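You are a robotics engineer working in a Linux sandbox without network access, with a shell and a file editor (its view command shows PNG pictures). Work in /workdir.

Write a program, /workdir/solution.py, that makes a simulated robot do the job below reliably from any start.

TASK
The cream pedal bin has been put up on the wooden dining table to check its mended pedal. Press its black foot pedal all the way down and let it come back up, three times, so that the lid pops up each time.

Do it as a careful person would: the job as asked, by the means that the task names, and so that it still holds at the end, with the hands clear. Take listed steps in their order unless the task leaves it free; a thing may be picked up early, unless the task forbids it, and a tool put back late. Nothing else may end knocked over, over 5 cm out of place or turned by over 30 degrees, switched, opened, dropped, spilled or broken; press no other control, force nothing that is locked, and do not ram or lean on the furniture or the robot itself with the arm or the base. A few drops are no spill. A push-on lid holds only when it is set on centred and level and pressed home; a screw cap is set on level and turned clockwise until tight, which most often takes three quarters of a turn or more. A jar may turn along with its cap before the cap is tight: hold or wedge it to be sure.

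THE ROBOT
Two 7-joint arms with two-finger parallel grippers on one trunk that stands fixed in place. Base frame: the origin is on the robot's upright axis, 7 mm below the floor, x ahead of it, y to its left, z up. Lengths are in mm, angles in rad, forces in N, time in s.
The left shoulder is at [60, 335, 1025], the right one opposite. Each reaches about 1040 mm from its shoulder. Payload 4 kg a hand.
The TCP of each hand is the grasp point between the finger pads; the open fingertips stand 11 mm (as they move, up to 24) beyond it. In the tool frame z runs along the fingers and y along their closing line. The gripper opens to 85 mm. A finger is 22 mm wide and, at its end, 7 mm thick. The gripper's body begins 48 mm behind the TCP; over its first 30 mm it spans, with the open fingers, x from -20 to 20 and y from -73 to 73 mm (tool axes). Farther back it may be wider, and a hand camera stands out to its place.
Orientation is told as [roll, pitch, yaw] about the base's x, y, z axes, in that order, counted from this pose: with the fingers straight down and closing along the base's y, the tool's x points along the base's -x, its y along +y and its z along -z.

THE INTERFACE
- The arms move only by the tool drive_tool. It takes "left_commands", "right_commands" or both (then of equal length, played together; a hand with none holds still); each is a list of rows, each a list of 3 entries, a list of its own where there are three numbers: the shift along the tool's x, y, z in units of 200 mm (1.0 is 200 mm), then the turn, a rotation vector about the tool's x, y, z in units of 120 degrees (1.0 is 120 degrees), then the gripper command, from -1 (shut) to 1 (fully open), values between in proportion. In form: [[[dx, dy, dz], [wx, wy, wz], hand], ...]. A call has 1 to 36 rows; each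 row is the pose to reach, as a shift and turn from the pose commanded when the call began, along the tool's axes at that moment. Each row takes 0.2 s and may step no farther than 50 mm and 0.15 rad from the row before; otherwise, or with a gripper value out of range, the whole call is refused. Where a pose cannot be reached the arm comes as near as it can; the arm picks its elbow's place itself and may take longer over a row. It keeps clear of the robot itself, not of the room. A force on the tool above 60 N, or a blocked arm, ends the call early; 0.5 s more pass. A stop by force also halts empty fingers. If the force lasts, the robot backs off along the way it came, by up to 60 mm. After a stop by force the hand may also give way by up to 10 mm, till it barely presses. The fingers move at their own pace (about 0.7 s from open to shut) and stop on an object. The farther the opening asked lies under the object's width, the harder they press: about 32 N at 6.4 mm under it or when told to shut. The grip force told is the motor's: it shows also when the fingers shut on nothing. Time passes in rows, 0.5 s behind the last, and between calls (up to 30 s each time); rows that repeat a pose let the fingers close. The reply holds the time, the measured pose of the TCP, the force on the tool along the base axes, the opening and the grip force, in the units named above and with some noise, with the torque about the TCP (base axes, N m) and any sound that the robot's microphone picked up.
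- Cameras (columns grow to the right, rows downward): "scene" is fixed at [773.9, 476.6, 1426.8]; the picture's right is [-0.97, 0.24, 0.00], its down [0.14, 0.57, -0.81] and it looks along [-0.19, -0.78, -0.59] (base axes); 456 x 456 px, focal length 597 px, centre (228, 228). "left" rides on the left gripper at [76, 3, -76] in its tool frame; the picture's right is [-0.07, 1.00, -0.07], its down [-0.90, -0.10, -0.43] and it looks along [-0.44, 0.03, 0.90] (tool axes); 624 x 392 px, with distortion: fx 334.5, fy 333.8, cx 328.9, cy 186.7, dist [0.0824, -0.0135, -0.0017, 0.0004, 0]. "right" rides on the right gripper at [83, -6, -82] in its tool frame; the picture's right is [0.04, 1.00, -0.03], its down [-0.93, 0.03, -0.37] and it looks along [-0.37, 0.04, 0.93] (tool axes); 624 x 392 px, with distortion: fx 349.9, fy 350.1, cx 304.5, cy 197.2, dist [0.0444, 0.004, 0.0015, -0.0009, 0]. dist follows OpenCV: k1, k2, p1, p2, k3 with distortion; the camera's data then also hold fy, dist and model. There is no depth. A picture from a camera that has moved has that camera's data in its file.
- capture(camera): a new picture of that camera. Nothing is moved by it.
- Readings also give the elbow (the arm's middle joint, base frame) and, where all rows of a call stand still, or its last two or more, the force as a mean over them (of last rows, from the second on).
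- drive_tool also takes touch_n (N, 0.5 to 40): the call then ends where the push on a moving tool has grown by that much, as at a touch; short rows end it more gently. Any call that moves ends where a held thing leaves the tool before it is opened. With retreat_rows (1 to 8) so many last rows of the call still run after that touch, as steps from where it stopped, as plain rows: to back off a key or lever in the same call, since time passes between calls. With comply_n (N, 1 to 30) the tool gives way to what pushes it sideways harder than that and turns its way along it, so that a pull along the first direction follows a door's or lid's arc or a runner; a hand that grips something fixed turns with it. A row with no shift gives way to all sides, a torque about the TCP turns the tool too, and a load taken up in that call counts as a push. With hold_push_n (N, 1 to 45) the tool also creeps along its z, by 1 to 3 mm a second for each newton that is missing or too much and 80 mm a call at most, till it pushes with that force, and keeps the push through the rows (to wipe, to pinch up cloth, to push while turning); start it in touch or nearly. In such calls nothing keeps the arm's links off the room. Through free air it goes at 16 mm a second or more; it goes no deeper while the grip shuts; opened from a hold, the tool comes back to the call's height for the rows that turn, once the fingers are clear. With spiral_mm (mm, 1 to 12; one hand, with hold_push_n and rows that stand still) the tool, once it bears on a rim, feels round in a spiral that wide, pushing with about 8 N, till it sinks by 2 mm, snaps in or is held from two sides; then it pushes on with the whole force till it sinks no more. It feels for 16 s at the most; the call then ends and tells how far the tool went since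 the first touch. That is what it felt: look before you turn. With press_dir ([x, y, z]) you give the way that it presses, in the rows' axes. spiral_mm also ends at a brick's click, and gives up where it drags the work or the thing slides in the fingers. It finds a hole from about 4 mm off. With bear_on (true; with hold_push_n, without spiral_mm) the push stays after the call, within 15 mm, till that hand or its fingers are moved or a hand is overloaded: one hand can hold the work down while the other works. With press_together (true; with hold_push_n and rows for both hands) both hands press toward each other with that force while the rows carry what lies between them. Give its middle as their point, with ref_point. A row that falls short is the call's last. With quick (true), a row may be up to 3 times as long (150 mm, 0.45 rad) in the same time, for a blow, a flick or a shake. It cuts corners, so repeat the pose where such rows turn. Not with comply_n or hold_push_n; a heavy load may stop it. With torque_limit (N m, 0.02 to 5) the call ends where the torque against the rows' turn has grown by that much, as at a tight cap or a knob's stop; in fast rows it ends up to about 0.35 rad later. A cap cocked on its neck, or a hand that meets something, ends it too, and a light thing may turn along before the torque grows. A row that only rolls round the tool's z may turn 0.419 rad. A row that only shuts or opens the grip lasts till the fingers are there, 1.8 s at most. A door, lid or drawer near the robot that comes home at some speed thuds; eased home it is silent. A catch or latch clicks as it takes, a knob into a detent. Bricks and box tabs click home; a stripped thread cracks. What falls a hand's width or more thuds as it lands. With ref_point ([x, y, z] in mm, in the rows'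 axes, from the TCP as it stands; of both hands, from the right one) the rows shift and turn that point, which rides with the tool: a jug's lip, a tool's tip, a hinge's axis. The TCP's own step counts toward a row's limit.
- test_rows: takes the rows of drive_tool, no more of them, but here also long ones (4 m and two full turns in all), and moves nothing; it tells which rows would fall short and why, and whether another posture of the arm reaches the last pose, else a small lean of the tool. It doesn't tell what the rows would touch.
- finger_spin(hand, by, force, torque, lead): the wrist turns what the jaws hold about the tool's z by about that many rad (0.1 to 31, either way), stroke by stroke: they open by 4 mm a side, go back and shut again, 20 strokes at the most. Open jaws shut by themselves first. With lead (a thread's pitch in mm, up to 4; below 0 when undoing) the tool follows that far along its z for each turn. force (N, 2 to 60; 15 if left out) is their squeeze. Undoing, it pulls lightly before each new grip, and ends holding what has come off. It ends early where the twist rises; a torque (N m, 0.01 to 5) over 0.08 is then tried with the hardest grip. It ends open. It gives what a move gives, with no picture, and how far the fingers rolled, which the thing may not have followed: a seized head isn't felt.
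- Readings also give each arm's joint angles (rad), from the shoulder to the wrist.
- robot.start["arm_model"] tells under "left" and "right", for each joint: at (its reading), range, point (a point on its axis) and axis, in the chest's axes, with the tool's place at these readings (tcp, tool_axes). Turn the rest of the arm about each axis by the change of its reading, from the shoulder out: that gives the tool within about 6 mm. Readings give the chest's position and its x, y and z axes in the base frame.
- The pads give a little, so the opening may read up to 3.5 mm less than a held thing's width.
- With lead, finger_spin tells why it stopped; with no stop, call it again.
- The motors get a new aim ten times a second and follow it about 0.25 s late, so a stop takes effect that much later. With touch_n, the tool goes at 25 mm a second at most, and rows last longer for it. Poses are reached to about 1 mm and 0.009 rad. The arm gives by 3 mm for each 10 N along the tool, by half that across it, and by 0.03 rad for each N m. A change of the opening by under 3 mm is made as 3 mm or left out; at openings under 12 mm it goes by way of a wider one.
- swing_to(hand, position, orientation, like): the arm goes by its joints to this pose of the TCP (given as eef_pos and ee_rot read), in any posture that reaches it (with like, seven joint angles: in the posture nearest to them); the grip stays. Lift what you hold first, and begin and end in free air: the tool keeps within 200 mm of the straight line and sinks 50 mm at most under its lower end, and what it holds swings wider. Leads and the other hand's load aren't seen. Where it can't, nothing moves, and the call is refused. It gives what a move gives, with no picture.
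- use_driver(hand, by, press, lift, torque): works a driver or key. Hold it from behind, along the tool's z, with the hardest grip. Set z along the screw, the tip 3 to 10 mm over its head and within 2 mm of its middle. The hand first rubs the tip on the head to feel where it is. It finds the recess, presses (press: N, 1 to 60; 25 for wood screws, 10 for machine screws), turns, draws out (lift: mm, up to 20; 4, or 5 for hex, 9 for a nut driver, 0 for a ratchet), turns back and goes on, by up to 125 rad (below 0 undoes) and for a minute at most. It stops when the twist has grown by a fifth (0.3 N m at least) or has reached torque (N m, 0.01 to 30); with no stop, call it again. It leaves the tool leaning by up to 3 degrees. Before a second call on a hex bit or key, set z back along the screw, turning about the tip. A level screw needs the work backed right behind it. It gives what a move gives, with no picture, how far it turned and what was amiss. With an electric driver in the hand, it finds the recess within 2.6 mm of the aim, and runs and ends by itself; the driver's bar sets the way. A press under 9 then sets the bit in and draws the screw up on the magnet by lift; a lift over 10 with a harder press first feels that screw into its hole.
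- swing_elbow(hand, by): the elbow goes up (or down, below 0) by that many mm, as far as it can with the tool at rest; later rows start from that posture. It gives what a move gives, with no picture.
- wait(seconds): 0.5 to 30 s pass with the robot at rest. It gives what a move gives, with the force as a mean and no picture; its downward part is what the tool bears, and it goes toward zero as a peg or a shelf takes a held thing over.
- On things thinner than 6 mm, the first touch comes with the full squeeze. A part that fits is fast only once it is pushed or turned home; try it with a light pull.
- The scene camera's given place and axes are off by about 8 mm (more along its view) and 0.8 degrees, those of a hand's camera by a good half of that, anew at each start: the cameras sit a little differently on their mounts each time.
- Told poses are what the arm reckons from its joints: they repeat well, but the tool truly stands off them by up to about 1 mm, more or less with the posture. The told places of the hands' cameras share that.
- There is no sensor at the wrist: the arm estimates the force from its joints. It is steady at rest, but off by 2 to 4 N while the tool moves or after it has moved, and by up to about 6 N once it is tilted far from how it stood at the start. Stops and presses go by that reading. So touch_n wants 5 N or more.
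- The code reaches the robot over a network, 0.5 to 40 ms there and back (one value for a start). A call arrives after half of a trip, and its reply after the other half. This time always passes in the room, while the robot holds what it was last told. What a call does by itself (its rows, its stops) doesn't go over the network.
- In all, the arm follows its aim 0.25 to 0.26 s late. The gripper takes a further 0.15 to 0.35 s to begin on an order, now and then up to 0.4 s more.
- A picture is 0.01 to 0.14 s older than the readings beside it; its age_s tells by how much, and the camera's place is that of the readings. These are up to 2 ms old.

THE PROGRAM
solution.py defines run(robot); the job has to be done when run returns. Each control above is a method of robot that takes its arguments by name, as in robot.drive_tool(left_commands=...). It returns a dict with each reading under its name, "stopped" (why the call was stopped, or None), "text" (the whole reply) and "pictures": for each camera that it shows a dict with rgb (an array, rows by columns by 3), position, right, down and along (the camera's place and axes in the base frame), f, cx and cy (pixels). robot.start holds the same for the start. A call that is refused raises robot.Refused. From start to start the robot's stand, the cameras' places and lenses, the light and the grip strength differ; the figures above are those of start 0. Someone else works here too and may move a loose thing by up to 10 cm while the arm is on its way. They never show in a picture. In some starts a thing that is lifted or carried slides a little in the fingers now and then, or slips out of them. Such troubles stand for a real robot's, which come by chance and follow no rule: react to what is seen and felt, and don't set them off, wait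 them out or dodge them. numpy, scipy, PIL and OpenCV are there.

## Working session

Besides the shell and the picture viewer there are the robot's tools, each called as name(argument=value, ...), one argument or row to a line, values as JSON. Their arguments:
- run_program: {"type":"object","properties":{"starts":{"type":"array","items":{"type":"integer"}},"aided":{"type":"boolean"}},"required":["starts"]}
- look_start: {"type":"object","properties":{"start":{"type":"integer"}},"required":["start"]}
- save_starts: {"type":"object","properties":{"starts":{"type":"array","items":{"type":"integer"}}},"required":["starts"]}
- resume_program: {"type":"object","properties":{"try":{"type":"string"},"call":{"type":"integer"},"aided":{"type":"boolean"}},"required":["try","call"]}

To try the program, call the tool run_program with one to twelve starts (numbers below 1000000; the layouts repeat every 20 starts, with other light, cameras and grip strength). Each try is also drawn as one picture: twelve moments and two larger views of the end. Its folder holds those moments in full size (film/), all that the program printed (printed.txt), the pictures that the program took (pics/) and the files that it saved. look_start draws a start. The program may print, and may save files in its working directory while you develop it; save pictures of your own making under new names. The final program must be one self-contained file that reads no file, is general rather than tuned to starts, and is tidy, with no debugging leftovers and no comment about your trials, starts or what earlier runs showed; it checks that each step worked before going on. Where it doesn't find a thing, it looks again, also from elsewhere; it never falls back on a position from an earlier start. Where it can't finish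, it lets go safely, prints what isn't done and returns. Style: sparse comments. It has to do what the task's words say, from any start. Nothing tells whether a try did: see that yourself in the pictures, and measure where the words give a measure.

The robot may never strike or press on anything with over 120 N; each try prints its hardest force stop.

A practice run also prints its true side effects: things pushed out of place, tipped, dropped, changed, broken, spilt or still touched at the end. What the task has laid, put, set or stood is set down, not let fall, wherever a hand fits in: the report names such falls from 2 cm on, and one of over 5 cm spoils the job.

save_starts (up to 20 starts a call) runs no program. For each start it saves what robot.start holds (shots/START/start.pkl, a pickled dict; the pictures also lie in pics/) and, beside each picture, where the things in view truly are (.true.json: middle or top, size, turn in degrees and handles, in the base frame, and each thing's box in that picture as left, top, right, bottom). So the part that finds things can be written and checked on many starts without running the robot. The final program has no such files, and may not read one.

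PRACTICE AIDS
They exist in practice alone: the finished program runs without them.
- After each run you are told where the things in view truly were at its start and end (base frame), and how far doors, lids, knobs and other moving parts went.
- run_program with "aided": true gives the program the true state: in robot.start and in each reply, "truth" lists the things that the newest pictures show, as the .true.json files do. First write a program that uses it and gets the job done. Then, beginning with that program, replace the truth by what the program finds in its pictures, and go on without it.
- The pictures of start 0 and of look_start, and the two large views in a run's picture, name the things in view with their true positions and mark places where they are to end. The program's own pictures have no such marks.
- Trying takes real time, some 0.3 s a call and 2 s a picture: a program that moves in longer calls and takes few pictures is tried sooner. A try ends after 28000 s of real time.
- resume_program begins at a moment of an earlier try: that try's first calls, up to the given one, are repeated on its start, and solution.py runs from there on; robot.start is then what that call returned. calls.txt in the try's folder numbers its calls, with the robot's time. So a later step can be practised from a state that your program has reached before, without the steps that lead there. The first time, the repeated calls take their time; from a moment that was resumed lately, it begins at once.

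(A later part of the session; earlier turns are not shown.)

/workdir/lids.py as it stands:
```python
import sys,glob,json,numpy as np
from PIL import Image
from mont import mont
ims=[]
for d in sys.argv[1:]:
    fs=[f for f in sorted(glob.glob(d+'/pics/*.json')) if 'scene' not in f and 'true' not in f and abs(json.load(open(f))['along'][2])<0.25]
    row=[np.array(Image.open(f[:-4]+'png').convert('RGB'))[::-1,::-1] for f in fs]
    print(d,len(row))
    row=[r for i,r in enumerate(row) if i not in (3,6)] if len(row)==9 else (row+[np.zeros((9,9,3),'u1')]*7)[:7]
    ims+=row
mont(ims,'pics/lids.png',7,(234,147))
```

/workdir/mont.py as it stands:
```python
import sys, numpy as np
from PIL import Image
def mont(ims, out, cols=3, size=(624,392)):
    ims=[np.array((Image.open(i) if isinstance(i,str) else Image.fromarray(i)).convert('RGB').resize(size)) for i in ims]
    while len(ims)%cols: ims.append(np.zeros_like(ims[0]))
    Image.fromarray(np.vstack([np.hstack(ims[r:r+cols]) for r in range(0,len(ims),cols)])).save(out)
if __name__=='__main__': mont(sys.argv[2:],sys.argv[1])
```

```bash
cd /workdir && cat solution.py
```

```text
"""Press the pedal of a pedal bin all the way down and let it up again, three times.

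Both hand cameras look for the bin's black foot ring. One hand then presses the
pedal with shut fingers, leaning away from the bin, while the other watches the lid.
"""
from collections import namedtuple

import cv2
import numpy as np
from scipy.ndimage import map_coordinates
from scipy.optimize import minimize
from scipy.spatial.transform import Rotation

PRESSES = 3
ATTEMPTS = 4
UP = np.array([0.0, 0.0, 1.0])

# The robot (mm).
SHOULDERS = {"left": np.array([60.0, 335.0, 1025.0]), "right": np.array([60.0, -335.0, 1025.0])}
FINGERS_DOWN = np.diag([-1.0, 1.0, -1.0])
FINGER_TIP = np.array([-11.0, 0.0, 24.0])
WRIST = np.array([0.0, 0.0, -310.0])
EASY_REACH, FULL_REACH = 670.0, 725.0
REST_HEIGHT = 1090.0

# The bin's shape (mm), from the middle of its foot.
BIN_RADIUS = 124.5
RING_RADIUS, RING_BOTTOM, RING_TOP = 126.0, 5.0, 30.0
PEDAL_OUT, PEDAL_TOP, PEDAL_THICK = 150.0, 44.0, 10.0
PEDAL_HALF_DEPTH, PEDAL_HALF_WIDTH, PEDAL_CORNER = 24.0, 47.5, 12.0
HINGE_HEIGHT = 349.0

TABLE_HEIGHTS = np.arange(690.0, 831.0, 10.0)
COARSE, FINE = (3.0, 6.0, 9.0), (0.7, 1.5, 3.0)

PRESS_OUT = 156.0
PRESS_TILT = np.radians(45)
HOVER = 20.0
# Stops on the way in: distance back, height over the pedal, allowed change of the estimate.
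STATIONS = ((120.0, 150.0, 50.0), (40.0, 70.0, 15.0), (0.0, HOVER, 8.0))
MIN_STROKE, FIRST_PUSH = 20.0, 32.0
STOP_RISE_N, MAX_PUSH_N = 9.0, 52.0
LID_UP_DEGREES = 55

# heading points from the pedal to the bin's axis.
Bin = namedtuple("Bin", "foot heading")


class Setback(Exception):
    pass


def flat(angle):
    return np.stack([np.cos(angle), np.sin(angle), np.zeros_like(angle)], -1)


def bearing(vector):
    return np.arctan2(vector[..., 1], vector[..., 0])


def wrap(angle):
    return (angle + np.pi) % (2 * np.pi) - np.pi


def grid(*axes):
    return np.stack(np.meshgrid(*axes, indexing="ij"), -1).reshape(-1, len(axes))


def lean(heading, tilt, roll=0.0):
    """Tool axes with the fingers tilted toward a heading; a roll of pi puts the camera on top."""
    return Rotation.from_euler("ZYZ", [heading, -tilt, roll]).as_matrix() @ FINGERS_DOWN


def press_point(place):
    return place.foot - PRESS_OUT * flat(place.heading) + PEDAL_TOP * UP


def press_pose(place, skew, back, height):
    heading = place.heading + skew
    axes = lean(heading, PRESS_TILT, np.pi)
    return press_point(place) - back * flat(heading) + height * UP - axes @ FINGER_TIP, axes


def best_stance(place, hands):
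    """The hand, and its skew against the pedal's heading, that presses most comfortably."""
    options = []
    for hand in hands:
        for skew in np.radians(np.arange(-50, 51, 10)):
            tcp, axes = press_pose(place, skew, 0.0, -60.0)
            arm = tcp + axes @ WRIST - SHOULDERS[hand]
            reach = np.linalg.norm(arm)
            bend = wrap(place.heading + skew - bearing(arm))
            if reach < FULL_REACH:
                options.append((3 * skew ** 2 + bend ** 2 + max(0.0, reach - EASY_REACH) / 25, hand, skew))
    if not options:
        raise Setback("the pedal is out of reach")
    return min(options)[1:]


class View:
    """A picture that is read at points of the base frame."""

    def __init__(self, picture, offset=0.0):
        self.picture = picture
        self.eye = np.asarray(picture["position"], float) + offset
        self.colour = np.log(cv2.GaussianBlur(np.float32(picture["rgb"]), (0, 0), 1.0) + 10)
        self.light = self.colour.max(axis=2)

    def sample(self, points, image=None):
        pic = self.picture
        rays = points - self.eye
        depth = np.maximum(rays @ pic["along"], 1e-3)
        x, y = rays @ pic["right"] / depth, rays @ pic["down"] / depth
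        k1, k2, p1, p2, k3 = pic.get("dist", np.zeros(5))
        r2 = x * x + y * y
        gain = 1 + r2 * (k1 + r2 * (k2 + r2 * k3))
        u = pic["cx"] + pic["f"] * (x * gain + 2 * p1 * x * y + p2 * (r2 + 2 * x * x))
        v = pic["cy"] + pic.get("fy", pic["f"]) * (y * gain + 2 * p2 * x * y + p1 * (r2 + 2 * y * y))
        pixels = np.where(r2 < 2, [v, u], -1.0)
        return map_coordinates(self.light if image is None else image, pixels, order=1, cval=np.nan)

    def edge(self, points, to_light, gaps):
        """How well the points lie on a step from dark to light, from -1 to 1."""
        steps = np.reshape(gaps, (-1, 1, 1)) * to_light
        return contrast(self.sample(points + steps), self.sample(points - steps)).mean()


def contrast(light, dark):
    return np.nan_to_num(np.tanh(2 * (light - dark)))


def climb(score, start, steps):
    simplex = np.vstack([np.zeros(len(start)), np.eye(len(start))])
    best = minimize(lambda q: -score(start + q * steps), simplex[0], method="Nelder-Mead",
                    options={"initial_simplex": simplex, "xatol": 0.03, "fatol": 1e-3})
    return start + best.x * steps


def facing(view, feet, count):
    """Outward directions on the side of the bin that the camera sees."""
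    to_eye = view.eye - feet
    span = np.arccos(BIN_RADIUS / np.maximum(np.hypot(to_eye[..., 0], to_eye[..., 1]), 1.6 * BIN_RADIUS))
    return flat(bearing(to_eye)[..., None] + span[..., None] * np.linspace(-0.8, 0.8, count))


def ring_match(view, feet):
    """How well each foot shows a dark ring between a light wall and a light table."""
    out = facing(view, feet, 9)
    rim = feet[..., None, :] + RING_RADIUS * out
    ring = view.sample(rim + (RING_BOTTOM + RING_TOP) / 2 * UP)
    around = np.minimum.reduce([view.sample(rim + step) for step in (25 * out, 55 * UP, 95 * UP)])
    return contrast(around, ring).mean(axis=-1)


def ring_edges(view, foot, gaps):
    out = facing(view, foot, 30)
    upper = view.edge(foot + BIN_RADIUS * out + RING_TOP * UP, 0.8 * (UP - out), gaps)
    lower = view.edge(foot + RING_RADIUS * out + RING_BOTTOM * UP, 0.8 * (out - UP), gaps)
    return (upper + lower) / 2


def pedal_edges(view, place, gaps):
    along, one = np.linspace(-1, 1, 8), np.ones(8)
    outline = np.vstack([np.column_stack([PEDAL_HALF_DEPTH * one, (PEDAL_HALF_WIDTH - PEDAL_CORNER) * along]),
                         np.column_stack([(PEDAL_HALF_DEPTH - PEDAL_CORNER) * along, PEDAL_HALF_WIDTH * one])])
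    normals = np.repeat(np.eye(2), 8, axis=0)
    axes = flat(place.heading + np.array([0, np.pi / 2]))
    points = place.foot - PEDAL_OUT * axes[0] + np.vstack([outline, -outline]) @ axes
    out = np.vstack([normals, -normals]) @ axes
    side_seen = np.sum(out * (view.eye - points), axis=1) > 0
    points[:, 2] += PEDAL_TOP - PEDAL_THICK * np.where(side_seen, 0.8, 0.2)
    return view.edge(points, out, gaps)


def pedal_fill(view, place):
    """How much darker than the bin's wall the pedal's face is."""
    axes = flat(place.heading + np.array([0, np.pi / 2]))
    face = grid(np.linspace(-0.7, 0.7, 4) * PEDAL_HALF_DEPTH, np.linspace(-0.85, 0.85, 9) * PEDAL_HALF_WIDTH)
    face = place.foot - PEDAL_OUT * axes[0] + face @ axes + PEDAL_TOP * UP
    wall = place.foot + BIN_RADIUS * facing(view, place.foot, len(face)) + 70 * UP
    return contrast(view.sample(wall), view.sample(face)).mean()


def drift(foot, guess):
    """One picture tells height poorly, so leaving the guessed height costs a little."""
    return ((foot[2] - guess[2]) / 70) ** 2


def find_ring(view, guess, radius):
    span = np.arange(-radius, radius + 1, 4.0)
    feet = guess + grid(span, span, [0.0])
    foot = feet[np.argmax(ring_match(view, feet))]
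    return climb(lambda q: ring_edges(view, q, COARSE) - 3 * drift(q, guess), foot, np.full(3, 3.0))


def find_heading(sightings):
    def score(heading):
        places = [(view, Bin(foot, heading)) for view, foot in sightings]
        return sum(pedal_fill(view, place) + pedal_edges(view, place, COARSE) for view, place in places)

    return max(np.radians(np.arange(-180, 180, 2)), key=score)


def find_bin(views, direction):
    """The bin's rough place from two distant views, or None."""
    spots = grid(np.arange(550, 1300, 10), np.arange(-550, 551, 10)) @ flat(direction + np.array([0, np.pi / 2]))
    scores = np.array([sum(ring_match(view, spots + z * UP) for view in views) for z in TABLE_HEIGHTS])
    level, spot = np.unravel_index(np.argmax(scores), scores.shape)
    sightings = [(view, find_ring(view, spots[spot] + TABLE_HEIGHTS[level] * UP, 40)) for view in views]
    if min(ring_edges(view, foot, COARSE) for view, foot in sightings) < 0.4:
        return None
    heading = find_heading(sightings)
    if max(pedal_fill(view, Bin(foot, heading)) for view, foot in sightings) < 0.6:
        return None
    return Bin(np.mean([foot for _, foot in sightings], axis=0), heading)


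def track_bin(view, last):
    """The bin's exact place from a close view, even if it has been moved, or None."""
    def score(q, gaps=FINE):
        return ring_edges(view, q[:3], gaps) + pedal_edges(view, Bin(q[:3], q[3]), gaps) - drift(q, last.foot)

    foot = find_ring(view, last.foot, 140)
    poses = [np.append(*last), np.append(foot, find_heading([(view, foot)]))]
    for gaps in (COARSE, FINE):
        poses = [climb(lambda q: score(q, gaps), pose, np.array([3, 3, 3, 0.02])) for pose in poses]
    pose = max(poses, key=score)
    place = Bin(pose[:3], pose[3])
    ring, pedal = ring_edges(view, place.foot, [3.0]), pedal_edges(view, place, [3.0])
    return place if ring > 0.35 and pedal > 0.3 and ring + pedal > 0.85 else None


def mount_error(view, tcp, axes):
    """Where the camera truly sits against its told place (tool axes), from the shut fingers' outline."""
    # Edges of the fingers and their pads: y, z and the way to the lighter side.
    edges = [(11.5, z, 1, 0) for z in (-9, -6, -3, 0)] + [(5.5, z, -1, 0) for z in (-12, -6, 0, 4)]
    edges += [(y, 8.3, 0, 1.6) for y in (7, 7.7, 8.4, 9)] + [(y, -17, 0, 1.6) for y in (2, 3, 4)]
    edges += [(-y, z, -dy, dz) for y, z, dy, dz in edges]
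    points = np.array([(11, y, z) for y, z, _, _ in edges])
    to_light = np.array([(0, dy, dz) for _, _, dy, dz in edges]) @ axes.T

    def score(shift, gaps=(0.3, 0.7, 1.5)):
        return view.edge(tcp + (points - shift) @ axes.T, to_light, gaps)

    span = np.arange(-15, 15.1, 1.5)
    across = np.array([view.picture["right"], view.picture["down"]]) @ axes
    shift = max(grid(span, span) @ across, key=lambda s: score(s, (1.5, 2.5)))
    shift = climb(score, shift, np.full(3, 2.0))
    return shift if score(shift) > 0.5 and np.linalg.norm(shift) < 22 else np.zeros(3)


def change_between(before, after):
    """How much each pixel has changed, from 0 to 1, allowing for a change of exposure."""
    darker = before.light <= np.percentile(before.light, 40)
    levelled = after.colour - np.median((after.colour - before.colour)[darker], axis=0)
    white = np.minimum(levelled.max(axis=(0, 1)), before.colour.max(axis=(0, 1)))
    return np.tanh(8 * np.abs(np.minimum(levelled, white) - np.minimum(before.colour, white)).max(axis=2))


def lid_points(place, degrees, radius):
    """An arc round the lid's middle, at a share of its radius, leaving out the hinge."""
    back, side = flat(place.heading), flat(place.heading + np.pi / 2)
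    front = np.sin(np.radians(degrees)) * UP - np.cos(np.radians(degrees)) * back
    around = np.linspace(-2.0, 2.0, 25)[:, None]
    disc = back + front + radius * (np.cos(around) * front + np.sin(around) * side)
    return place.foot + HINGE_HEIGHT * UP + BIN_RADIUS * disc + 6 * np.cross(side, front)


def lid_angle(shut, now, place):
    """The raised lid's angle in degrees, from where two pictures differ; 0 if none shows."""
    change = change_between(shut, now)

    def changed(degrees, radius):
        return np.nan_to_num(now.sample(lid_points(place, degrees, radius), change)).mean()

    angles = np.arange(30, 95, 2)
    scores = np.array([changed(angle, 0.8) - changed(angle, 1.3) for angle in angles])
    return float(angles[scores > 0.85 * scores.max()].mean()) if scores.max() > 0.2 else 0.0


def lid_is_shut(shut, now, place):
    changed = np.nan_to_num(now.sample(lid_points(place, 0, 0.8), change_between(shut, now))).mean()
    return changed < 0.45 and lid_angle(shut, now, place) == 0


class Arms:
    def __init__(self, robot):
        self.robot = robot
        self.reading = robot.start
        self.grip = dict.fromkeys(SHOULDERS, 1.0)
        self.roll = dict.fromkeys(SHOULDERS, 0.0)
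        self.mount = {hand: np.zeros(3) for hand in SHOULDERS}
        self.rest = {hand: np.append(self.pose(hand)[0][:2], REST_HEIGHT) for hand in SHOULDERS}
        self.sight = {hand: robot.start["pictures"][hand]["along"] @ self.pose(hand)[1] for hand in SHOULDERS}

    def pose(self, hand):
        turn = Rotation.from_euler("xyz", self.reading[f"{hand}_ee_rot"])
        return np.array(self.reading[f"{hand}_eef_pos"], float), turn.as_matrix() @ FINGERS_DOWN

    def tip_height(self, hand):
        tcp, axes = self.pose(hand)
        return (tcp + axes @ FINGER_TIP)[2]

    def force(self, hand):
        return np.array(self.reading.get(f"{hand}_mean force", self.reading[f"{hand}_wrist_force"]))

    def look(self, hand):
        picture = self.robot.capture(camera=hand)["pictures"][hand]
        return View(picture, self.pose(hand)[1] @ self.mount[hand])

    def drive(self, hand, shifts, turn=(0.0, 0.0, 0.0), **options):
        """Pass through shifts (base axes) while turning evenly (tool axes); False if stopped."""
        axes = self.pose(hand)[1]
        step = np.divide(turn, len(shifts) * np.radians(120))
        rows = [[(shift @ axes / 200).tolist(), (step * k).tolist(), self.grip[hand]]
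                for k, shift in enumerate(shifts, 1)]
        self.reading = self.robot.drive_tool(**{f"{hand}_commands": rows + rows[-1:] * 2}, **options)
        return not self.reading["stopped"]

    def nudge(self, hand, shift, step):
        count = int(np.clip(np.ceil(np.linalg.norm(shift) / step), 1, 34))
        return self.drive(hand, np.linspace(0, shift, count + 1)[1:])

    def move(self, hand, goal, goal_axes, around=None, **options):
        """Go to a pose through free air, straight or on an arc round an upright axis."""
        tcp, axes = self.pose(hand)
        turn = Rotation.from_matrix(axes.T @ goal_axes).as_rotvec()

        def path(count):
            line = np.linspace(tcp, goal, count + 1)
            if around is not None:
                a, b = tcp - around, goal - around
                angles = bearing(a) + np.linspace(0, wrap(bearing(b) - bearing(a)), count + 1)
                radii = np.linspace(np.hypot(*a[:2]), np.hypot(*b[:2]), count + 1)
                line[:, :2] = (around + radii[:, None] * flat(angles))[:, :2]
            return line

        length = np.linalg.norm(np.diff(path(20), axis=0), axis=1).sum()
        count = int(np.clip(np.ceil(max(length / 30, np.linalg.norm(turn) / 0.12)), 1, 34))
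        if not self.drive(hand, path(count)[1:] - tcp, turn, **options):
            raise Setback(f"the {hand} hand was stopped on its way")

    def is_at(self, hand, goal, goal_axes):
        tcp, axes = self.pose(hand)
        return np.linalg.norm(tcp - goal) < 6 and Rotation.from_matrix(axes.T @ goal_axes).magnitude() < 0.07

    def aim(self, hand, tcp, heading, dip):
        """Point the camera along a heading, dipped below the level."""
        x, y, z = self.sight[hand]
        self.move(hand, tcp, lean(heading - np.arcsin(y), np.pi / 2 - dip + np.arctan2(x, z)))

    def flip(self, hand):
        """Roll half a turn toward the middle of the last joint's range, or back again."""
        model = self.robot.start["arm_model"][hand]
        wound = self.reading[f"{hand}_joint angles"][6] * np.dot(model["axis"][6], model["tool_axes"][2])
        roll = -self.roll[hand] or -np.copysign(np.pi, wound)
        if not self.drive(hand, np.zeros((12, 3)), (0.0, 0.0, roll)):
            raise Setback(f"the {hand} hand could not roll")
        self.roll[hand] += roll

    def park(self, hand, around=None):
        self.move(hand, self.rest[hand], lean(0.0, 0.0, self.roll[hand]), around)


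class Job:
    def __init__(self, robot):
        self.arms = Arms(robot)
        self.done = 0
        self.lid_unseen = 0
        self.place = self.hand = self.watcher = None
        self.skew = 0.0

    def attempt(self):
        self.survey()
        self.take_stance()
        station = 0
        while self.done < PRESSES:
            self.approach(station)
            self.press()
            station = len(STATIONS) - 1

    def survey(self):
        arms = self.arms
        for hand in SHOULDERS:
            if arms.roll[hand]:
                arms.grip[hand] = 1.0
                arms.flip(hand)
        ahead = bearing(sum(arms.rest.values()))
        for swing, dip in ((0.0, 0.5), (0.0, 0.75), (0.4, 0.55), (-0.4, 0.55)):
            for hand, tcp in arms.rest.items():
                arms.aim(hand, tcp, bearing(950 * flat(ahead + swing) - tcp), dip)
            place = find_bin([arms.look(hand) for hand in SHOULDERS], ahead + swing)
            if place:
                self.place = place
                return
        raise Setback("the bin's pedal was not found")

    def take_stance(self):
        arms = self.arms
        self.hand, self.skew = best_stance(self.place, SHOULDERS)
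        self.watcher = "left" if self.hand == "right" else "right"
        lid = lid_points(self.place, 70, 0.0)[0]
        post = arms.rest[self.watcher] + [0, 50 * np.sign(SHOULDERS[self.watcher][1]), 0]
        post[2] = lid[2] + 40
        arms.aim(self.watcher, post, bearing(lid - post), 0.0)
        arms.grip[self.hand] = -1.0
        arms.park(self.hand)
        arms.flip(self.hand)
        if arms.reading[f"{self.hand}_grip_width"] > 4:
            raise Setback(f"the {self.hand} fingers did not shut")

    def approach(self, station):
        """Close in on the pedal, looking at each stop and starting over if the bin is elsewhere."""
        arms, hand = self.arms, self.hand
        for _ in range(12):
            if station == 0:
                self.skew = best_stance(self.place, [hand])[1]
            goal = press_pose(self.place, self.skew, *STATIONS[station][:2])
            care = {"touch_n": 12} if station else {"around": self.place.foot}
            arms.move(hand, *goal, **care)
            if not arms.is_at(hand, *goal):
                raise Setback(f"the {hand} hand did not reach the pedal")
            if not arms.mount[hand].any():
                arms.mount[hand] = mount_error(arms.look(hand), *arms.pose(hand))
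            seen = track_bin(arms.look(hand), self.place)
            if not seen and station == 0:
                raise Setback("the pedal was lost from sight")
            steady = seen and np.linalg.norm(press_point(seen) - press_point(self.place)) < STATIONS[station][2]
            self.place = seen or self.place
            station = station + 1 if steady else 0
            if station == len(STATIONS):
                return
        raise Setback("the pedal's place could not be confirmed")

    def press(self):
        shut = self.arms.look(self.watcher)
        bottomed, clicked = self.push_down()
        lid = lid_angle(shut, self.arms.look(self.watcher), self.place)
        lid_up = lid > LID_UP_DEGREES
        pressed = bottomed + clicked + lid_up >= 2
        if pressed:
            self.done += 1
            self.lid_unseen += not lid_up
            print(f"Press {self.done}: end stop felt {bottomed}, click heard {clicked}, lid at {lid:.0f} degrees.")
        self.let_up(shut)
        if not pressed:
            raise Setback("the pedal did not go all the way down")

    def push_down(self):
        """Push until the force rises with no more travel; tells (end stop felt, click heard)."""
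        arms, hand = self.arms, self.hand
        idle = arms.force(hand)
        top = press_point(self.place)[2]
        shift = (top - FIRST_PUSH - arms.tip_height(hand)) * UP
        trail, clicked = [], False
        for _ in range(16):
            moving = arms.nudge(hand, shift, 7)
            clicked |= "click" in str(arms.reading.get("heard"))
            depth, force = top - arms.tip_height(hand), arms.force(hand) - idle
            stiff = any(depth - d < 1 and force[2] - f > STOP_RISE_N for d, f in trail)
            at_stop = stiff and (clicked or depth > MIN_STROKE)
            if at_stop or not moving or force[2] > MAX_PUSH_N or depth > PEDAL_TOP:
                return bool(MIN_STROKE < depth < PEDAL_TOP - PEDAL_THICK / 2), clicked
            trail.append((depth, force[2]))
            # Giving way sideways keeps the bin from being shoved along.
            shift = np.append(0.15 * force[:2], -6.0)
        return False, clicked

    def let_up(self, shut):
        arms, hand = self.arms, self.hand
        hover = press_pose(self.place, self.skew, 0.0, HOVER)[0]
        # The loaded arm gives, so one lift falls short.
        for _ in range(4):
            way = hover - arms.pose(hand)[0]
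            if way[2] < 5:
                break
            arms.nudge(hand, way, 4)
        else:
            raise Setback("the hand did not come off the pedal")
        for _ in range(5):
            if lid_is_shut(shut, arms.look(self.watcher), self.place):
                return
            arms.reading = arms.robot.wait(seconds=1.0)
        raise Setback("the lid was not seen to shut again")

    def withdraw(self):
        arms, hand = self.arms, self.hand
        if hand is None:
            return
        tcp, axes = arms.pose(hand)
        rise = press_point(self.place)[2] + STATIONS[0][1] - arms.tip_height(hand)
        if rise > 10:
            arms.move(hand, tcp + rise * (UP + 0.8 * flat(bearing(tcp - self.place.foot))), axes)
        arms.park(hand, self.place.foot)
        self.hand = None


def run(robot):
    job = Job(robot)
    for _ in range(ATTEMPTS):
        try:
            job.attempt()
        except (Setback, robot.Refused) as trouble:
            print(f"Setback: {trouble}.")
        try:
            job.withdraw()
        except (Setback, robot.Refused) as trouble:
            print(f"The hand is not fully withdrawn: {trouble}.")
            break
        if job.done == PRESSES:
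            break
    if job.done < PRESSES:
        print(f"Not done: the pedal was pressed {job.done} of {PRESSES} times.")
    elif job.lid_unseen:
        print(f"The pedal was pressed {PRESSES} times, but in {job.lid_unseen} the lid was not seen to pop up.")
    else:
        print(f"The pedal was pressed {PRESSES} times and the lid popped up each time.")
```

View /workdir/pics/lids.png

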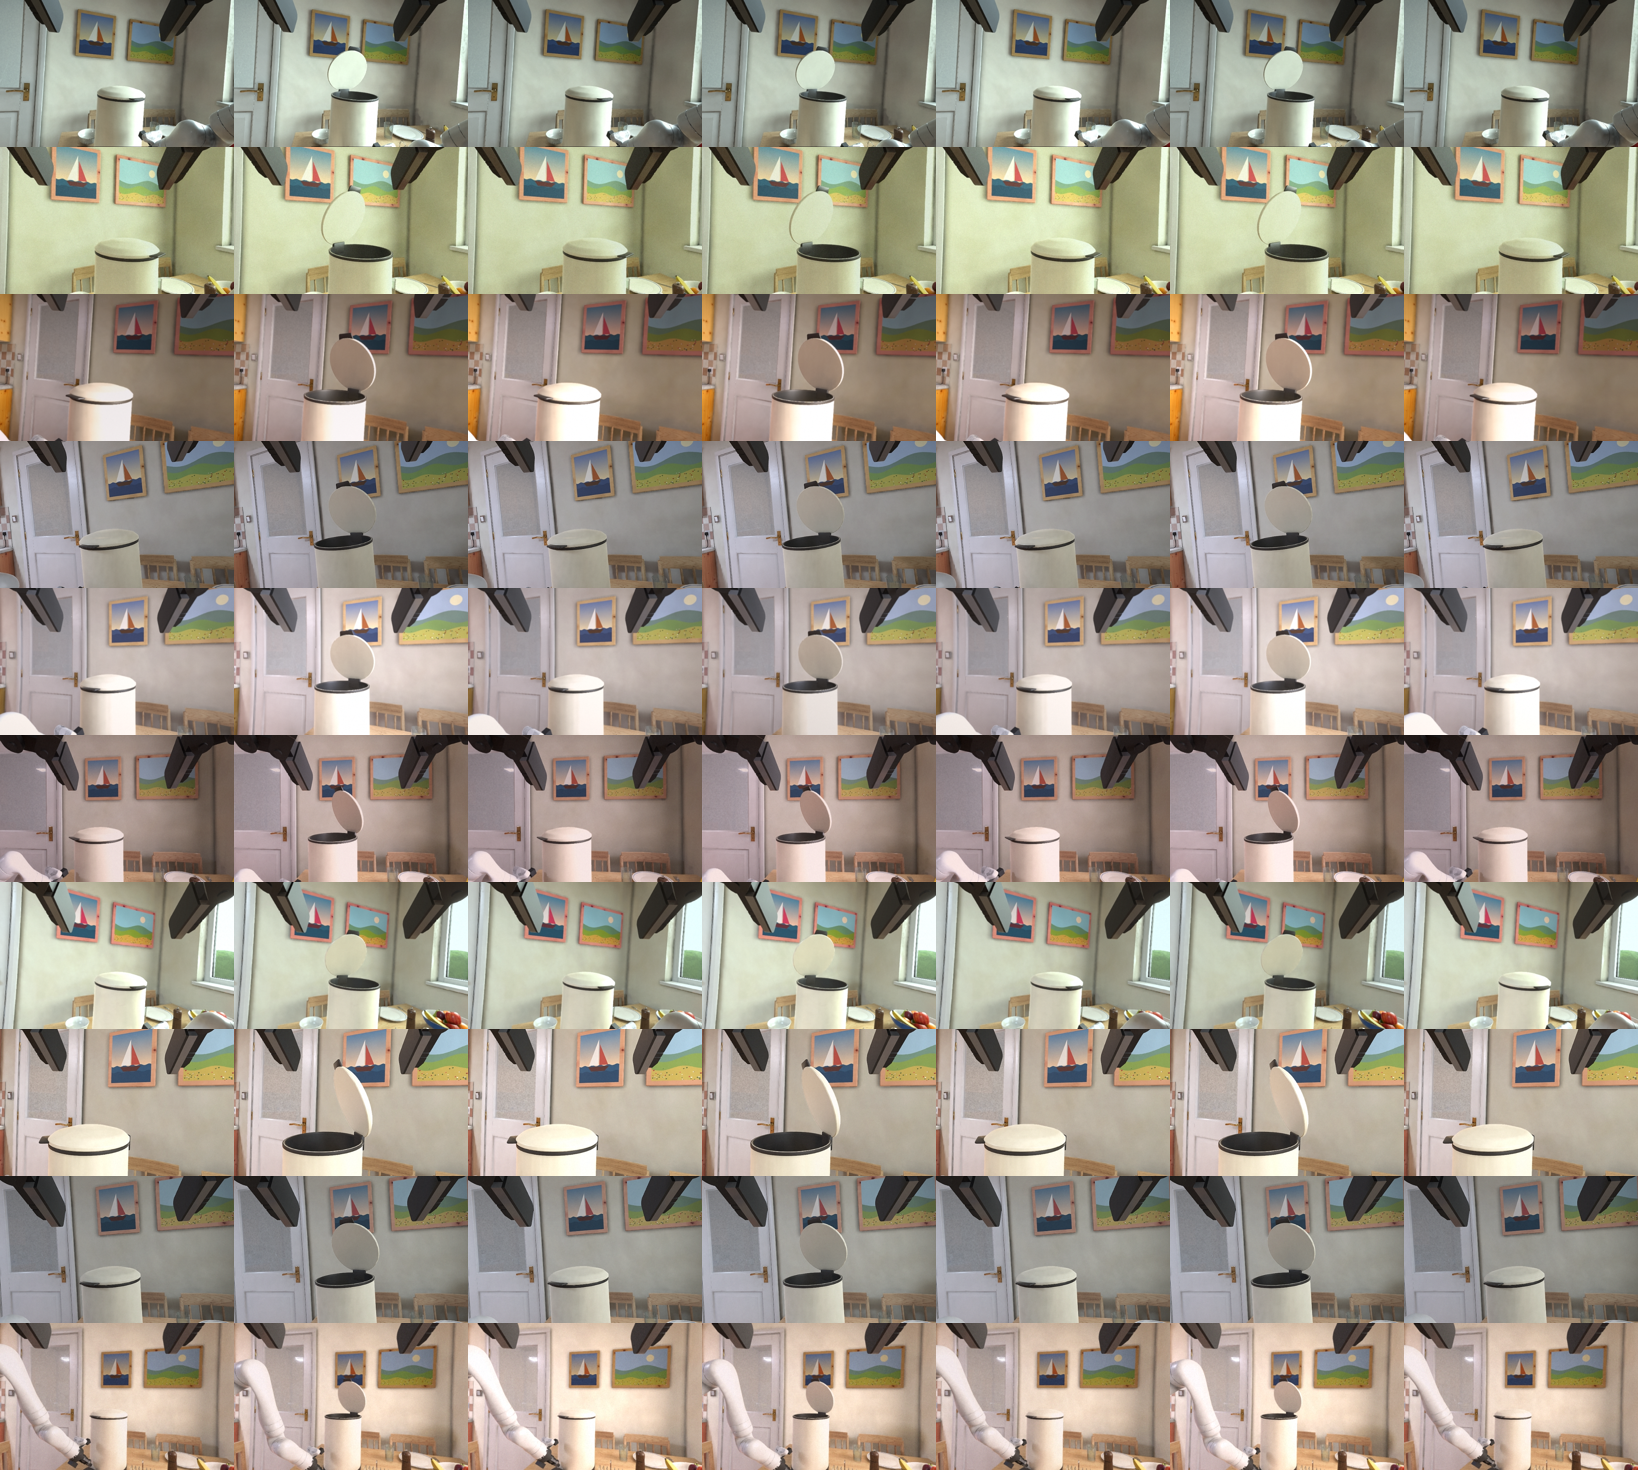

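run_program(
  starts=[2010,2111,2212,2313,2414,2515,2616,2717,2818,2919],
)

```text
start 2010: the program ran to its end; ended at 68 s after 47 calls; force stops 0; side effects: none; picture: runs/008_start2010/film.png
truly, at the start (base frame, mm): pedal middle [769.0, -59.0, 796.0], turned to -0.0 degrees (shut 0.0, open 6.0); orange half middle [606.0, 170.0, 774.0], turned 48.0 degrees; napkin middle [662.0, -185.0, 759.0], its own corners [[725.0, -264.0, 758.0], [726.0, -258.0, 759.0], [722.0, -258.0, 760.0], [720.0, -260.0, 761.0]], 27% lying open; folded tea towel middle [580.0, -428.0, 766.0], turned 79.0 degrees; orange half middle [728.0, 73.0, 774.0], turned 110.0 degrees; salt shaker middle [763.0, -458.0, 801.0], turned 36.0 degrees; pedal bin lid middle [909.0, -111.0, 1121.0], turned to -0.0 degrees (shut 0.0, open 94.0); toast rack middle [844.0, -332.0, 817.0], turned 86.0 degrees
truly, at the end (base frame, mm): pedal middle [769.0, -59.0, 796.0], turned to -0.0 degrees (shut 0.0, open 6.0); orange half middle [728.0, 73.0, 774.0], turned 110.0 degrees
truly, parts that move: pedal turns from 0 (shut) to 6 (open) degrees: -0 at the start, -0 to 6.5 on the way, -0 at the end; pedal bin lid turns from 0 (shut) to 94 (open) degrees: -0 at the start, -0 to -0 on the way, -0 at the end; left farmhouse table drawer slides from 0 (shut) to 605 (open) mm: 0 at the start, 0 to 0 on the way, 0 at the end
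Press 1: end stop felt True, click heard True, lid at 68 degrees.
Press 2: end stop felt True, click heard True, lid at 68 degrees.
Press 3: end stop felt True, click heard True, lid at 69 degrees.
The pedal was pressed 3 times and the lid popped up each time.

start 2111: the program ran to its end; ended at 68 s after 47 calls; force stops 0; side effects: none; picture: runs/008_start2111/film.png
truly, at the start (base frame, mm): pedal middle [794.0, -50.0, 809.0], turned to -0.0 degrees (shut 0.0, open 6.0); orange half middle [614.0, 62.0, 786.0], turned 54.0 degrees; napkin middle [678.0, -208.0, 771.0], its own corners [[740.0, -288.0, 770.0], [742.0, -282.0, 771.0], [738.0, -281.0, 772.0], [735.0, -284.0, 773.0]], 27% lying open; orange half middle [726.0, 165.0, 786.0], turned 126.0 degrees; folded tea towel middle [594.0, -450.0, 778.0], turned 78.0 degrees; toast rack middle [849.0, -384.0, 830.0], turned 63.0 degrees; pedal bin lid middle [928.0, -117.0, 1133.0], turned to -0.0 degrees (shut 0.0, open 94.0)
truly, at the end (base frame, mm): pedal middle [794.0, -50.0, 809.0], turned to -0.0 degrees (shut 0.0, open 6.0); orange half middle [614.0, 62.0, 786.0], turned 54.0 degrees; orange half middle [726.0, 165.0, 786.0], turned 126.0 degrees
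truly, parts that move: pedal turns from 0 (shut) to 6 (open) degrees: -0 at the start, -0 to 6.5 on the way, -0 at the end; pedal bin lid turns from 0 (shut) to 94 (open) degrees: -0 at the start, -0 to 45.3 on the way, -0 at the end
Press 1: end stop felt True, click heard True, lid at 71 degrees.
Press 2: end stop felt True, click heard True, lid at 71 degrees.
Press 3: end stop felt True, click heard True, lid at 70 degrees.
The pedal was pressed 3 times and the lid popped up each time.

start 2212: the program ran to its end; ended at 74 s after 50 calls; force stops 0; side effects: none; picture: runs/008_start2212/film.png
truly, at the start (base frame, mm): pedal middle [806.0, -95.0, 799.0], turned to -0.0 degrees (shut 0.0, open 6.0); orange half middle [665.0, 112.0, 777.0], turned 50.0 degrees; orange half middle [691.0, 19.0, 777.0], turned 137.0 degrees; napkin middle [677.0, -252.0, 762.0], its own corners [[741.0, -330.0, 761.0], [742.0, -324.0, 762.0], [738.0, -324.0, 763.0], [736.0, -326.0, 764.0]], 27% lying open; folded tea towel middle [600.0, -496.0, 768.0], turned 80.0 degrees
truly, at the end (base frame, mm): pedal middle [806.0, -95.0, 799.0], turned to -0.0 degrees (shut 0.0, open 6.0); orange half middle [665.0, 112.0, 777.0], turned 50.0 degrees; orange half middle [691.0, 19.0, 777.0], turned 137.0 degrees
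truly, parts that move: pedal turns from 0 (shut) to 6 (open) degrees: -0 at the start, -0 to 6.5 on the way, -0 at the end; pedal bin lid turns from 0 (shut) to 94 (open) degrees: -0 at the start, -0 to -0 on the way, -0 at the end; left farmhouse table drawer slides from 0 (shut) to 605 (open) mm: 0 at the start, 0 to 0 on the way, 0 at the end
Press 1: end stop felt True, click heard True, lid at 69 degrees.
Press 2: end stop felt True, click heard True, lid at 69 degrees.
Press 3: end stop felt True, click heard True, lid at 69 degrees.
The pedal was pressed 3 times and the lid popped up each time.

start 2313: the program ran to its end; ended at 70 s after 47 calls; force stops 0; side effects: none; picture: runs/008_start2313/film.png
truly, at the start (base frame, mm): pedal middle [847.0, -94.0, 804.0], turned to -0.0 degrees (shut 0.0, open 6.0); orange half middle [643.0, 147.0, 782.0], turned 113.0 degrees; folded tea towel middle [687.0, -423.0, 774.0], turned 83.0 degrees
truly, at the end (base frame, mm): pedal middle [847.0, -94.0, 804.0], turned to -0.0 degrees (shut 0.0, open 6.0)
truly, parts that move: pedal turns from 0 (shut) to 6 (open) degrees: -0 at the start, -0 to 6.5 on the way, -0 at the end; pedal bin lid turns from 0 (shut) to 94 (open) degrees: -0 at the start, -0 to -0 on the way, -0 at the end; left farmhouse table drawer slides from 0 (shut) to 605 (open) mm: 0 at the start, 0 to 0 on the way, 0 at the end
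Press 1: end stop felt True, click heard True, lid at 72 degrees.
Press 2: end stop felt True, click heard True, lid at 73 degrees.
Press 3: end stop felt True, click heard True, lid at 72 degrees.
The pedal was pressed 3 times and the lid popped up each time.

start 2414: the program ran to its end; ended at 69 s after 47 calls; force stops 0; side effects: none; picture: runs/008_start2414/film.png
truly, at the start (base frame, mm): pedal middle [849.0, 130.0, 793.0], turned to -0.0 degrees (shut 0.0, open 6.0); napkin middle [695.0, -115.0, 756.0], its own corners [[767.0, -185.0, 755.0], [768.0, -179.0, 756.0], [764.0, -179.0, 757.0], [762.0, -182.0, 758.0]], 27% lying open; orange half middle [584.0, 165.0, 770.0], turned 64.0 degrees; orange half middle [718.0, 213.0, 770.0], turned 57.0 degrees; folded tea towel middle [646.0, -366.0, 762.0], turned 86.0 degrees; toast rack middle [849.0, -228.0, 814.0], turned 117.0 degrees; pedal bin lid middle [930.0, 4.0, 1117.0], turned to -0.0 degrees (shut 0.0, open 94.0); pedal bin middle [930.0, 4.0, 926.0], turned -147.0 degrees
truly, at the end (base frame, mm): pedal middle [850.0, 130.0, 793.0], turned to -0.0 degrees (shut 0.0, open 6.0); orange half middle [584.0, 165.0, 770.0], turned 64.0 degrees; orange half middle [718.0, 213.0, 770.0], turned 57.0 degrees; pedal bin lid middle [930.0, 4.0, 1117.0], turned to -0.0 degrees (shut 0.0, open 94.0)
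truly, parts that move: pedal turns from 0 (shut) to 6 (open) degrees: -0 at the start, -0 to 6.5 on the way, -0 at the end; pedal bin lid turns from 0 (shut) to 94 (open) degrees: -0 at the start, -0 to 68.2 on the way, -0 at the end
Press 1: end stop felt True, click heard True, lid at 66 degrees.
Press 2: end stop felt True, click heard True, lid at 66 degrees.
Press 3: end stop felt True, click heard True, lid at 66 degrees.
The pedal was pressed 3 times and the lid popped up each time.

start 2515: the program ran to its end; ended at 71 s after 48 calls; force stops 0; side effects: none; picture: runs/008_start2515/film.png
truly, at the start (base frame, mm): pedal middle [826.0, 46.0, 797.0], turned to -0.0 degrees (shut 0.0, open 6.0); orange half middle [589.0, 212.0, 775.0], turned 113.0 degrees; orange half middle [692.0, 274.0, 775.0], turned 144.0 degrees; folded tea towel middle [691.0, -346.0, 767.0], turned 89.0 degrees; napkin middle [728.0, -93.0, 760.0], its own corners [[803.0, -159.0, 759.0], [804.0, -153.0, 760.0], [800.0, -153.0, 761.0], [798.0, -156.0, 762.0]], 27% lying open
truly, at the end (base frame, mm): pedal middle [826.0, 46.0, 797.0], turned to -0.0 degrees (shut 0.0, open 6.0); orange half middle [589.0, 212.0, 775.0], turned 113.0 degrees; orange half middle [692.0, 274.0, 775.0], turned 144.0 degrees
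truly, parts that move: pedal turns from 0 (shut) to 6 (open) degrees: -0 at the start, -0 to 6.5 on the way, -0 at the end; pedal bin lid turns from 0 (shut) to 94 (open) degrees: -0 at the start, -0 to 4.3 on the way, -0 at the end; left farmhouse table drawer slides from 0 (shut) to 605 (open) mm: 0 at the start, 0 to 0 on the way, 0 at the end
Press 1: end stop felt True, click heard True, lid at 71 degrees.
Press 2: end stop felt True, click heard True, lid at 71 degrees.
Press 3: end stop felt True, click heard True, lid at 71 degrees.
The pedal was pressed 3 times and the lid popped up each time.

start 2616: the program ran to its end; ended at 73 s after 50 calls; force stops 0; side effects: none; picture: runs/008_start2616/film.png
truly, at the start (base frame, mm): pedal middle [809.0, -85.0, 799.0], turned to -0.0 degrees (shut 0.0, open 6.0); orange half middle [646.0, 136.0, 777.0], turned 119.0 degrees; orange half middle [675.0, 48.0, 777.0], turned 91.0 degrees; napkin middle [687.0, -231.0, 762.0], its own corners [[751.0, -308.0, 761.0], [752.0, -302.0, 762.0], [749.0, -302.0, 763.0], [746.0, -305.0, 764.0]], 27% lying open; folded tea towel middle [611.0, -475.0, 768.0], turned 80.0 degrees; toast rack middle [842.0, -368.0, 820.0], turned 54.0 degrees
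truly, at the end (base frame, mm): pedal middle [809.0, -86.0, 799.0], turned to -0.0 degrees (shut 0.0, open 6.0); orange half middle [646.0, 136.0, 777.0], turned 119.0 degrees; orange half middle [675.0, 48.0, 777.0], turned 91.0 degrees
truly, parts that move: pedal turns from 0 (shut) to 6 (open) degrees: -0 at the start, -0 to 6.5 on the way, -0 at the end; pedal bin lid turns from 0 (shut) to 94 (open) degrees: -0 at the start, -0 to -0 on the way, -0 at the end; left farmhouse table drawer slides from 0 (shut) to 605 (open) mm: 0 at the start, 0 to 0 on the way, 0 at the end
Press 1: end stop felt True, click heard True, lid at 67 degrees.
Press 2: end stop felt True, click heard True, lid at 68 degrees.
Press 3: end stop felt True, click heard True, lid at 68 degrees.
The pedal was pressed 3 times and the lid popped up each time.

start 2717: the program ran to its end; ended at 69 s after 47 calls; force stops 0; side effects: none; picture: runs/008_start2717/film.png
truly, at the start (base frame, mm): pedal middle [847.0, 2.0, 804.0], turned to -0.0 degrees (shut 0.0, open 6.0); orange half middle [619.0, 187.0, 782.0], turned 44.0 degrees; napkin middle [721.0, -173.0, 767.0], its own corners [[789.0, -247.0, 766.0], [790.0, -241.0, 767.0], [786.0, -241.0, 768.0], [784.0, -243.0, 769.0]], 27% lying open; orange half middle [745.0, 101.0, 782.0], turned 68.0 degrees
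truly, at the end (base frame, mm): pedal middle [847.0, 2.0, 804.0], turned to -0.0 degrees (shut 0.0, open 6.0); orange half middle [619.0, 187.0, 782.0], turned 44.0 degrees; orange half middle [745.0, 101.0, 782.0], turned 68.0 degrees
truly, parts that move: pedal turns from 0 (shut) to 6 (open) degrees: -0 at the start, -0 to 6.5 on the way, -0 at the end; pedal bin lid turns from 0 (shut) to 94 (open) degrees: -0 at the start, -0 to -0 on the way, -0 at the end; left farmhouse table drawer slides from 0 (shut) to 605 (open) mm: 0 at the start, 0 to 0 on the way, 0 at the end
Press 1: end stop felt True, click heard True, lid at 71 degrees.
Press 2: end stop felt True, click heard True, lid at 71 degrees.
Press 3: end stop felt True, click heard True, lid at 71 degrees.
The pedal was pressed 3 times and the lid popped up each time.

start 2818: the program ran to its end; ended at 70 s after 47 calls; force stops 0; side effects: none; picture: runs/008_start2818/film.png
truly, at the start (base frame, mm): pedal middle [828.0, 150.0, 793.0], turned to -0.0 degrees (shut 0.0, open 6.0); orange half middle [622.0, 187.0, 771.0], turned 80.0 degrees; orange half middle [720.0, 179.0, 771.0], turned 124.0 degrees; napkin middle [674.0, -97.0, 756.0], its own corners [[746.0, -167.0, 755.0], [747.0, -161.0, 756.0], [743.0, -161.0, 757.0], [741.0, -164.0, 758.0]], 27% lying open; folded tea towel middle [625.0, -349.0, 763.0], turned 86.0 degrees
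truly, at the end (base frame, mm): pedal middle [828.0, 150.0, 793.0], turned to -0.0 degrees (shut 0.0, open 6.0); orange half middle [622.0, 187.0, 771.0], turned 80.0 degrees; orange half middle [720.0, 179.0, 771.0], turned 124.0 degrees
truly, parts that move: pedal turns from 0 (shut) to 6 (open) degrees: -0 at the start, -0 to 6.5 on the way, -0 at the end; pedal bin lid turns from 0 (shut) to 94 (open) degrees: -0 at the start, -0 to -0 on the way, -0 at the end; left farmhouse table drawer slides from 0 (shut) to 605 (open) mm: 0 at the start, 0 to 0 on the way, 0 at the end
Press 1: end stop felt True, click heard True, lid at 69 degrees.
Press 2: end stop felt True, click heard True, lid at 69 degrees.
Press 3: end stop felt True, click heard True, lid at 69 degrees.
The pedal was pressed 3 times and the lid popped up each time.

start 2919: the program ran to its end; ended at 72 s after 47 calls; force stops 0; side effects: none; picture: runs/008_start2919/film.png
truly, at the start (base frame, mm): pedal middle [806.0, 28.0, 806.0], turned to -0.0 degrees (shut 0.0, open 6.0); folded tea towel middle [680.0, -350.0, 776.0], turned 88.0 degrees; napkin middle [722.0, -97.0, 769.0], its own corners [[796.0, -165.0, 768.0], [797.0, -159.0, 769.0], [793.0, -159.0, 770.0], [791.0, -162.0, 771.0]], 27% lying open; orange half middle [604.0, 248.0, 784.0], turned 106.0 degrees
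truly, at the end (base frame, mm): pedal middle [806.0, 28.0, 806.0], turned to -0.0 degrees (shut 0.0, open 6.0); orange half middle [604.0, 248.0, 784.0], turned 106.0 degrees
truly, parts that move: pedal turns from 0 (shut) to 6 (open) degrees: -0 at the start, -0 to 6.5 on the way, -0 at the end; pedal bin lid turns from 0 (shut) to 94 (open) degrees: -0 at the start, -0 to -0 on the way, -0 at the end; left farmhouse table drawer slides from 0 (shut) to 605 (open) mm: 0 at the start, 0 to 0 on the way, 0 at the end
Press 1: end stop felt True, click heard True, lid at 70 degrees.
Press 2: end stop felt True, click heard True, lid at 71 degrees.
Press 3: end stop felt True, click heard True, lid at 72 degrees.
The pedal was pressed 3 times and the lid popped up each time.
```

```bash
cd /workdir && python3 lids.py runs/008_start* && cmp solution.py clean.py && grep -n "open(\|imwrite\|truth\|pickle\|save" solution.py; cat runs/008_start2010/printed.txt
```

```text
runs/008_start2010 9
runs/008_start2111 9
runs/008_start2212 9
runs/008_start2313 9
runs/008_start2414 9
runs/008_start2515 9
runs/008_start2616 9
runs/008_start2717 9
runs/008_start2818 9
runs/008_start2919 9
Press 1: end stop felt True, click heard True, lid at 68 degrees.
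Press 2: end stop felt True, click heard True, lid at 68 degrees.
Press 3: end stop felt True, click heard True, lid at 69 degrees.
The pedal was pressed 3 times and the lid popped up each time.
```

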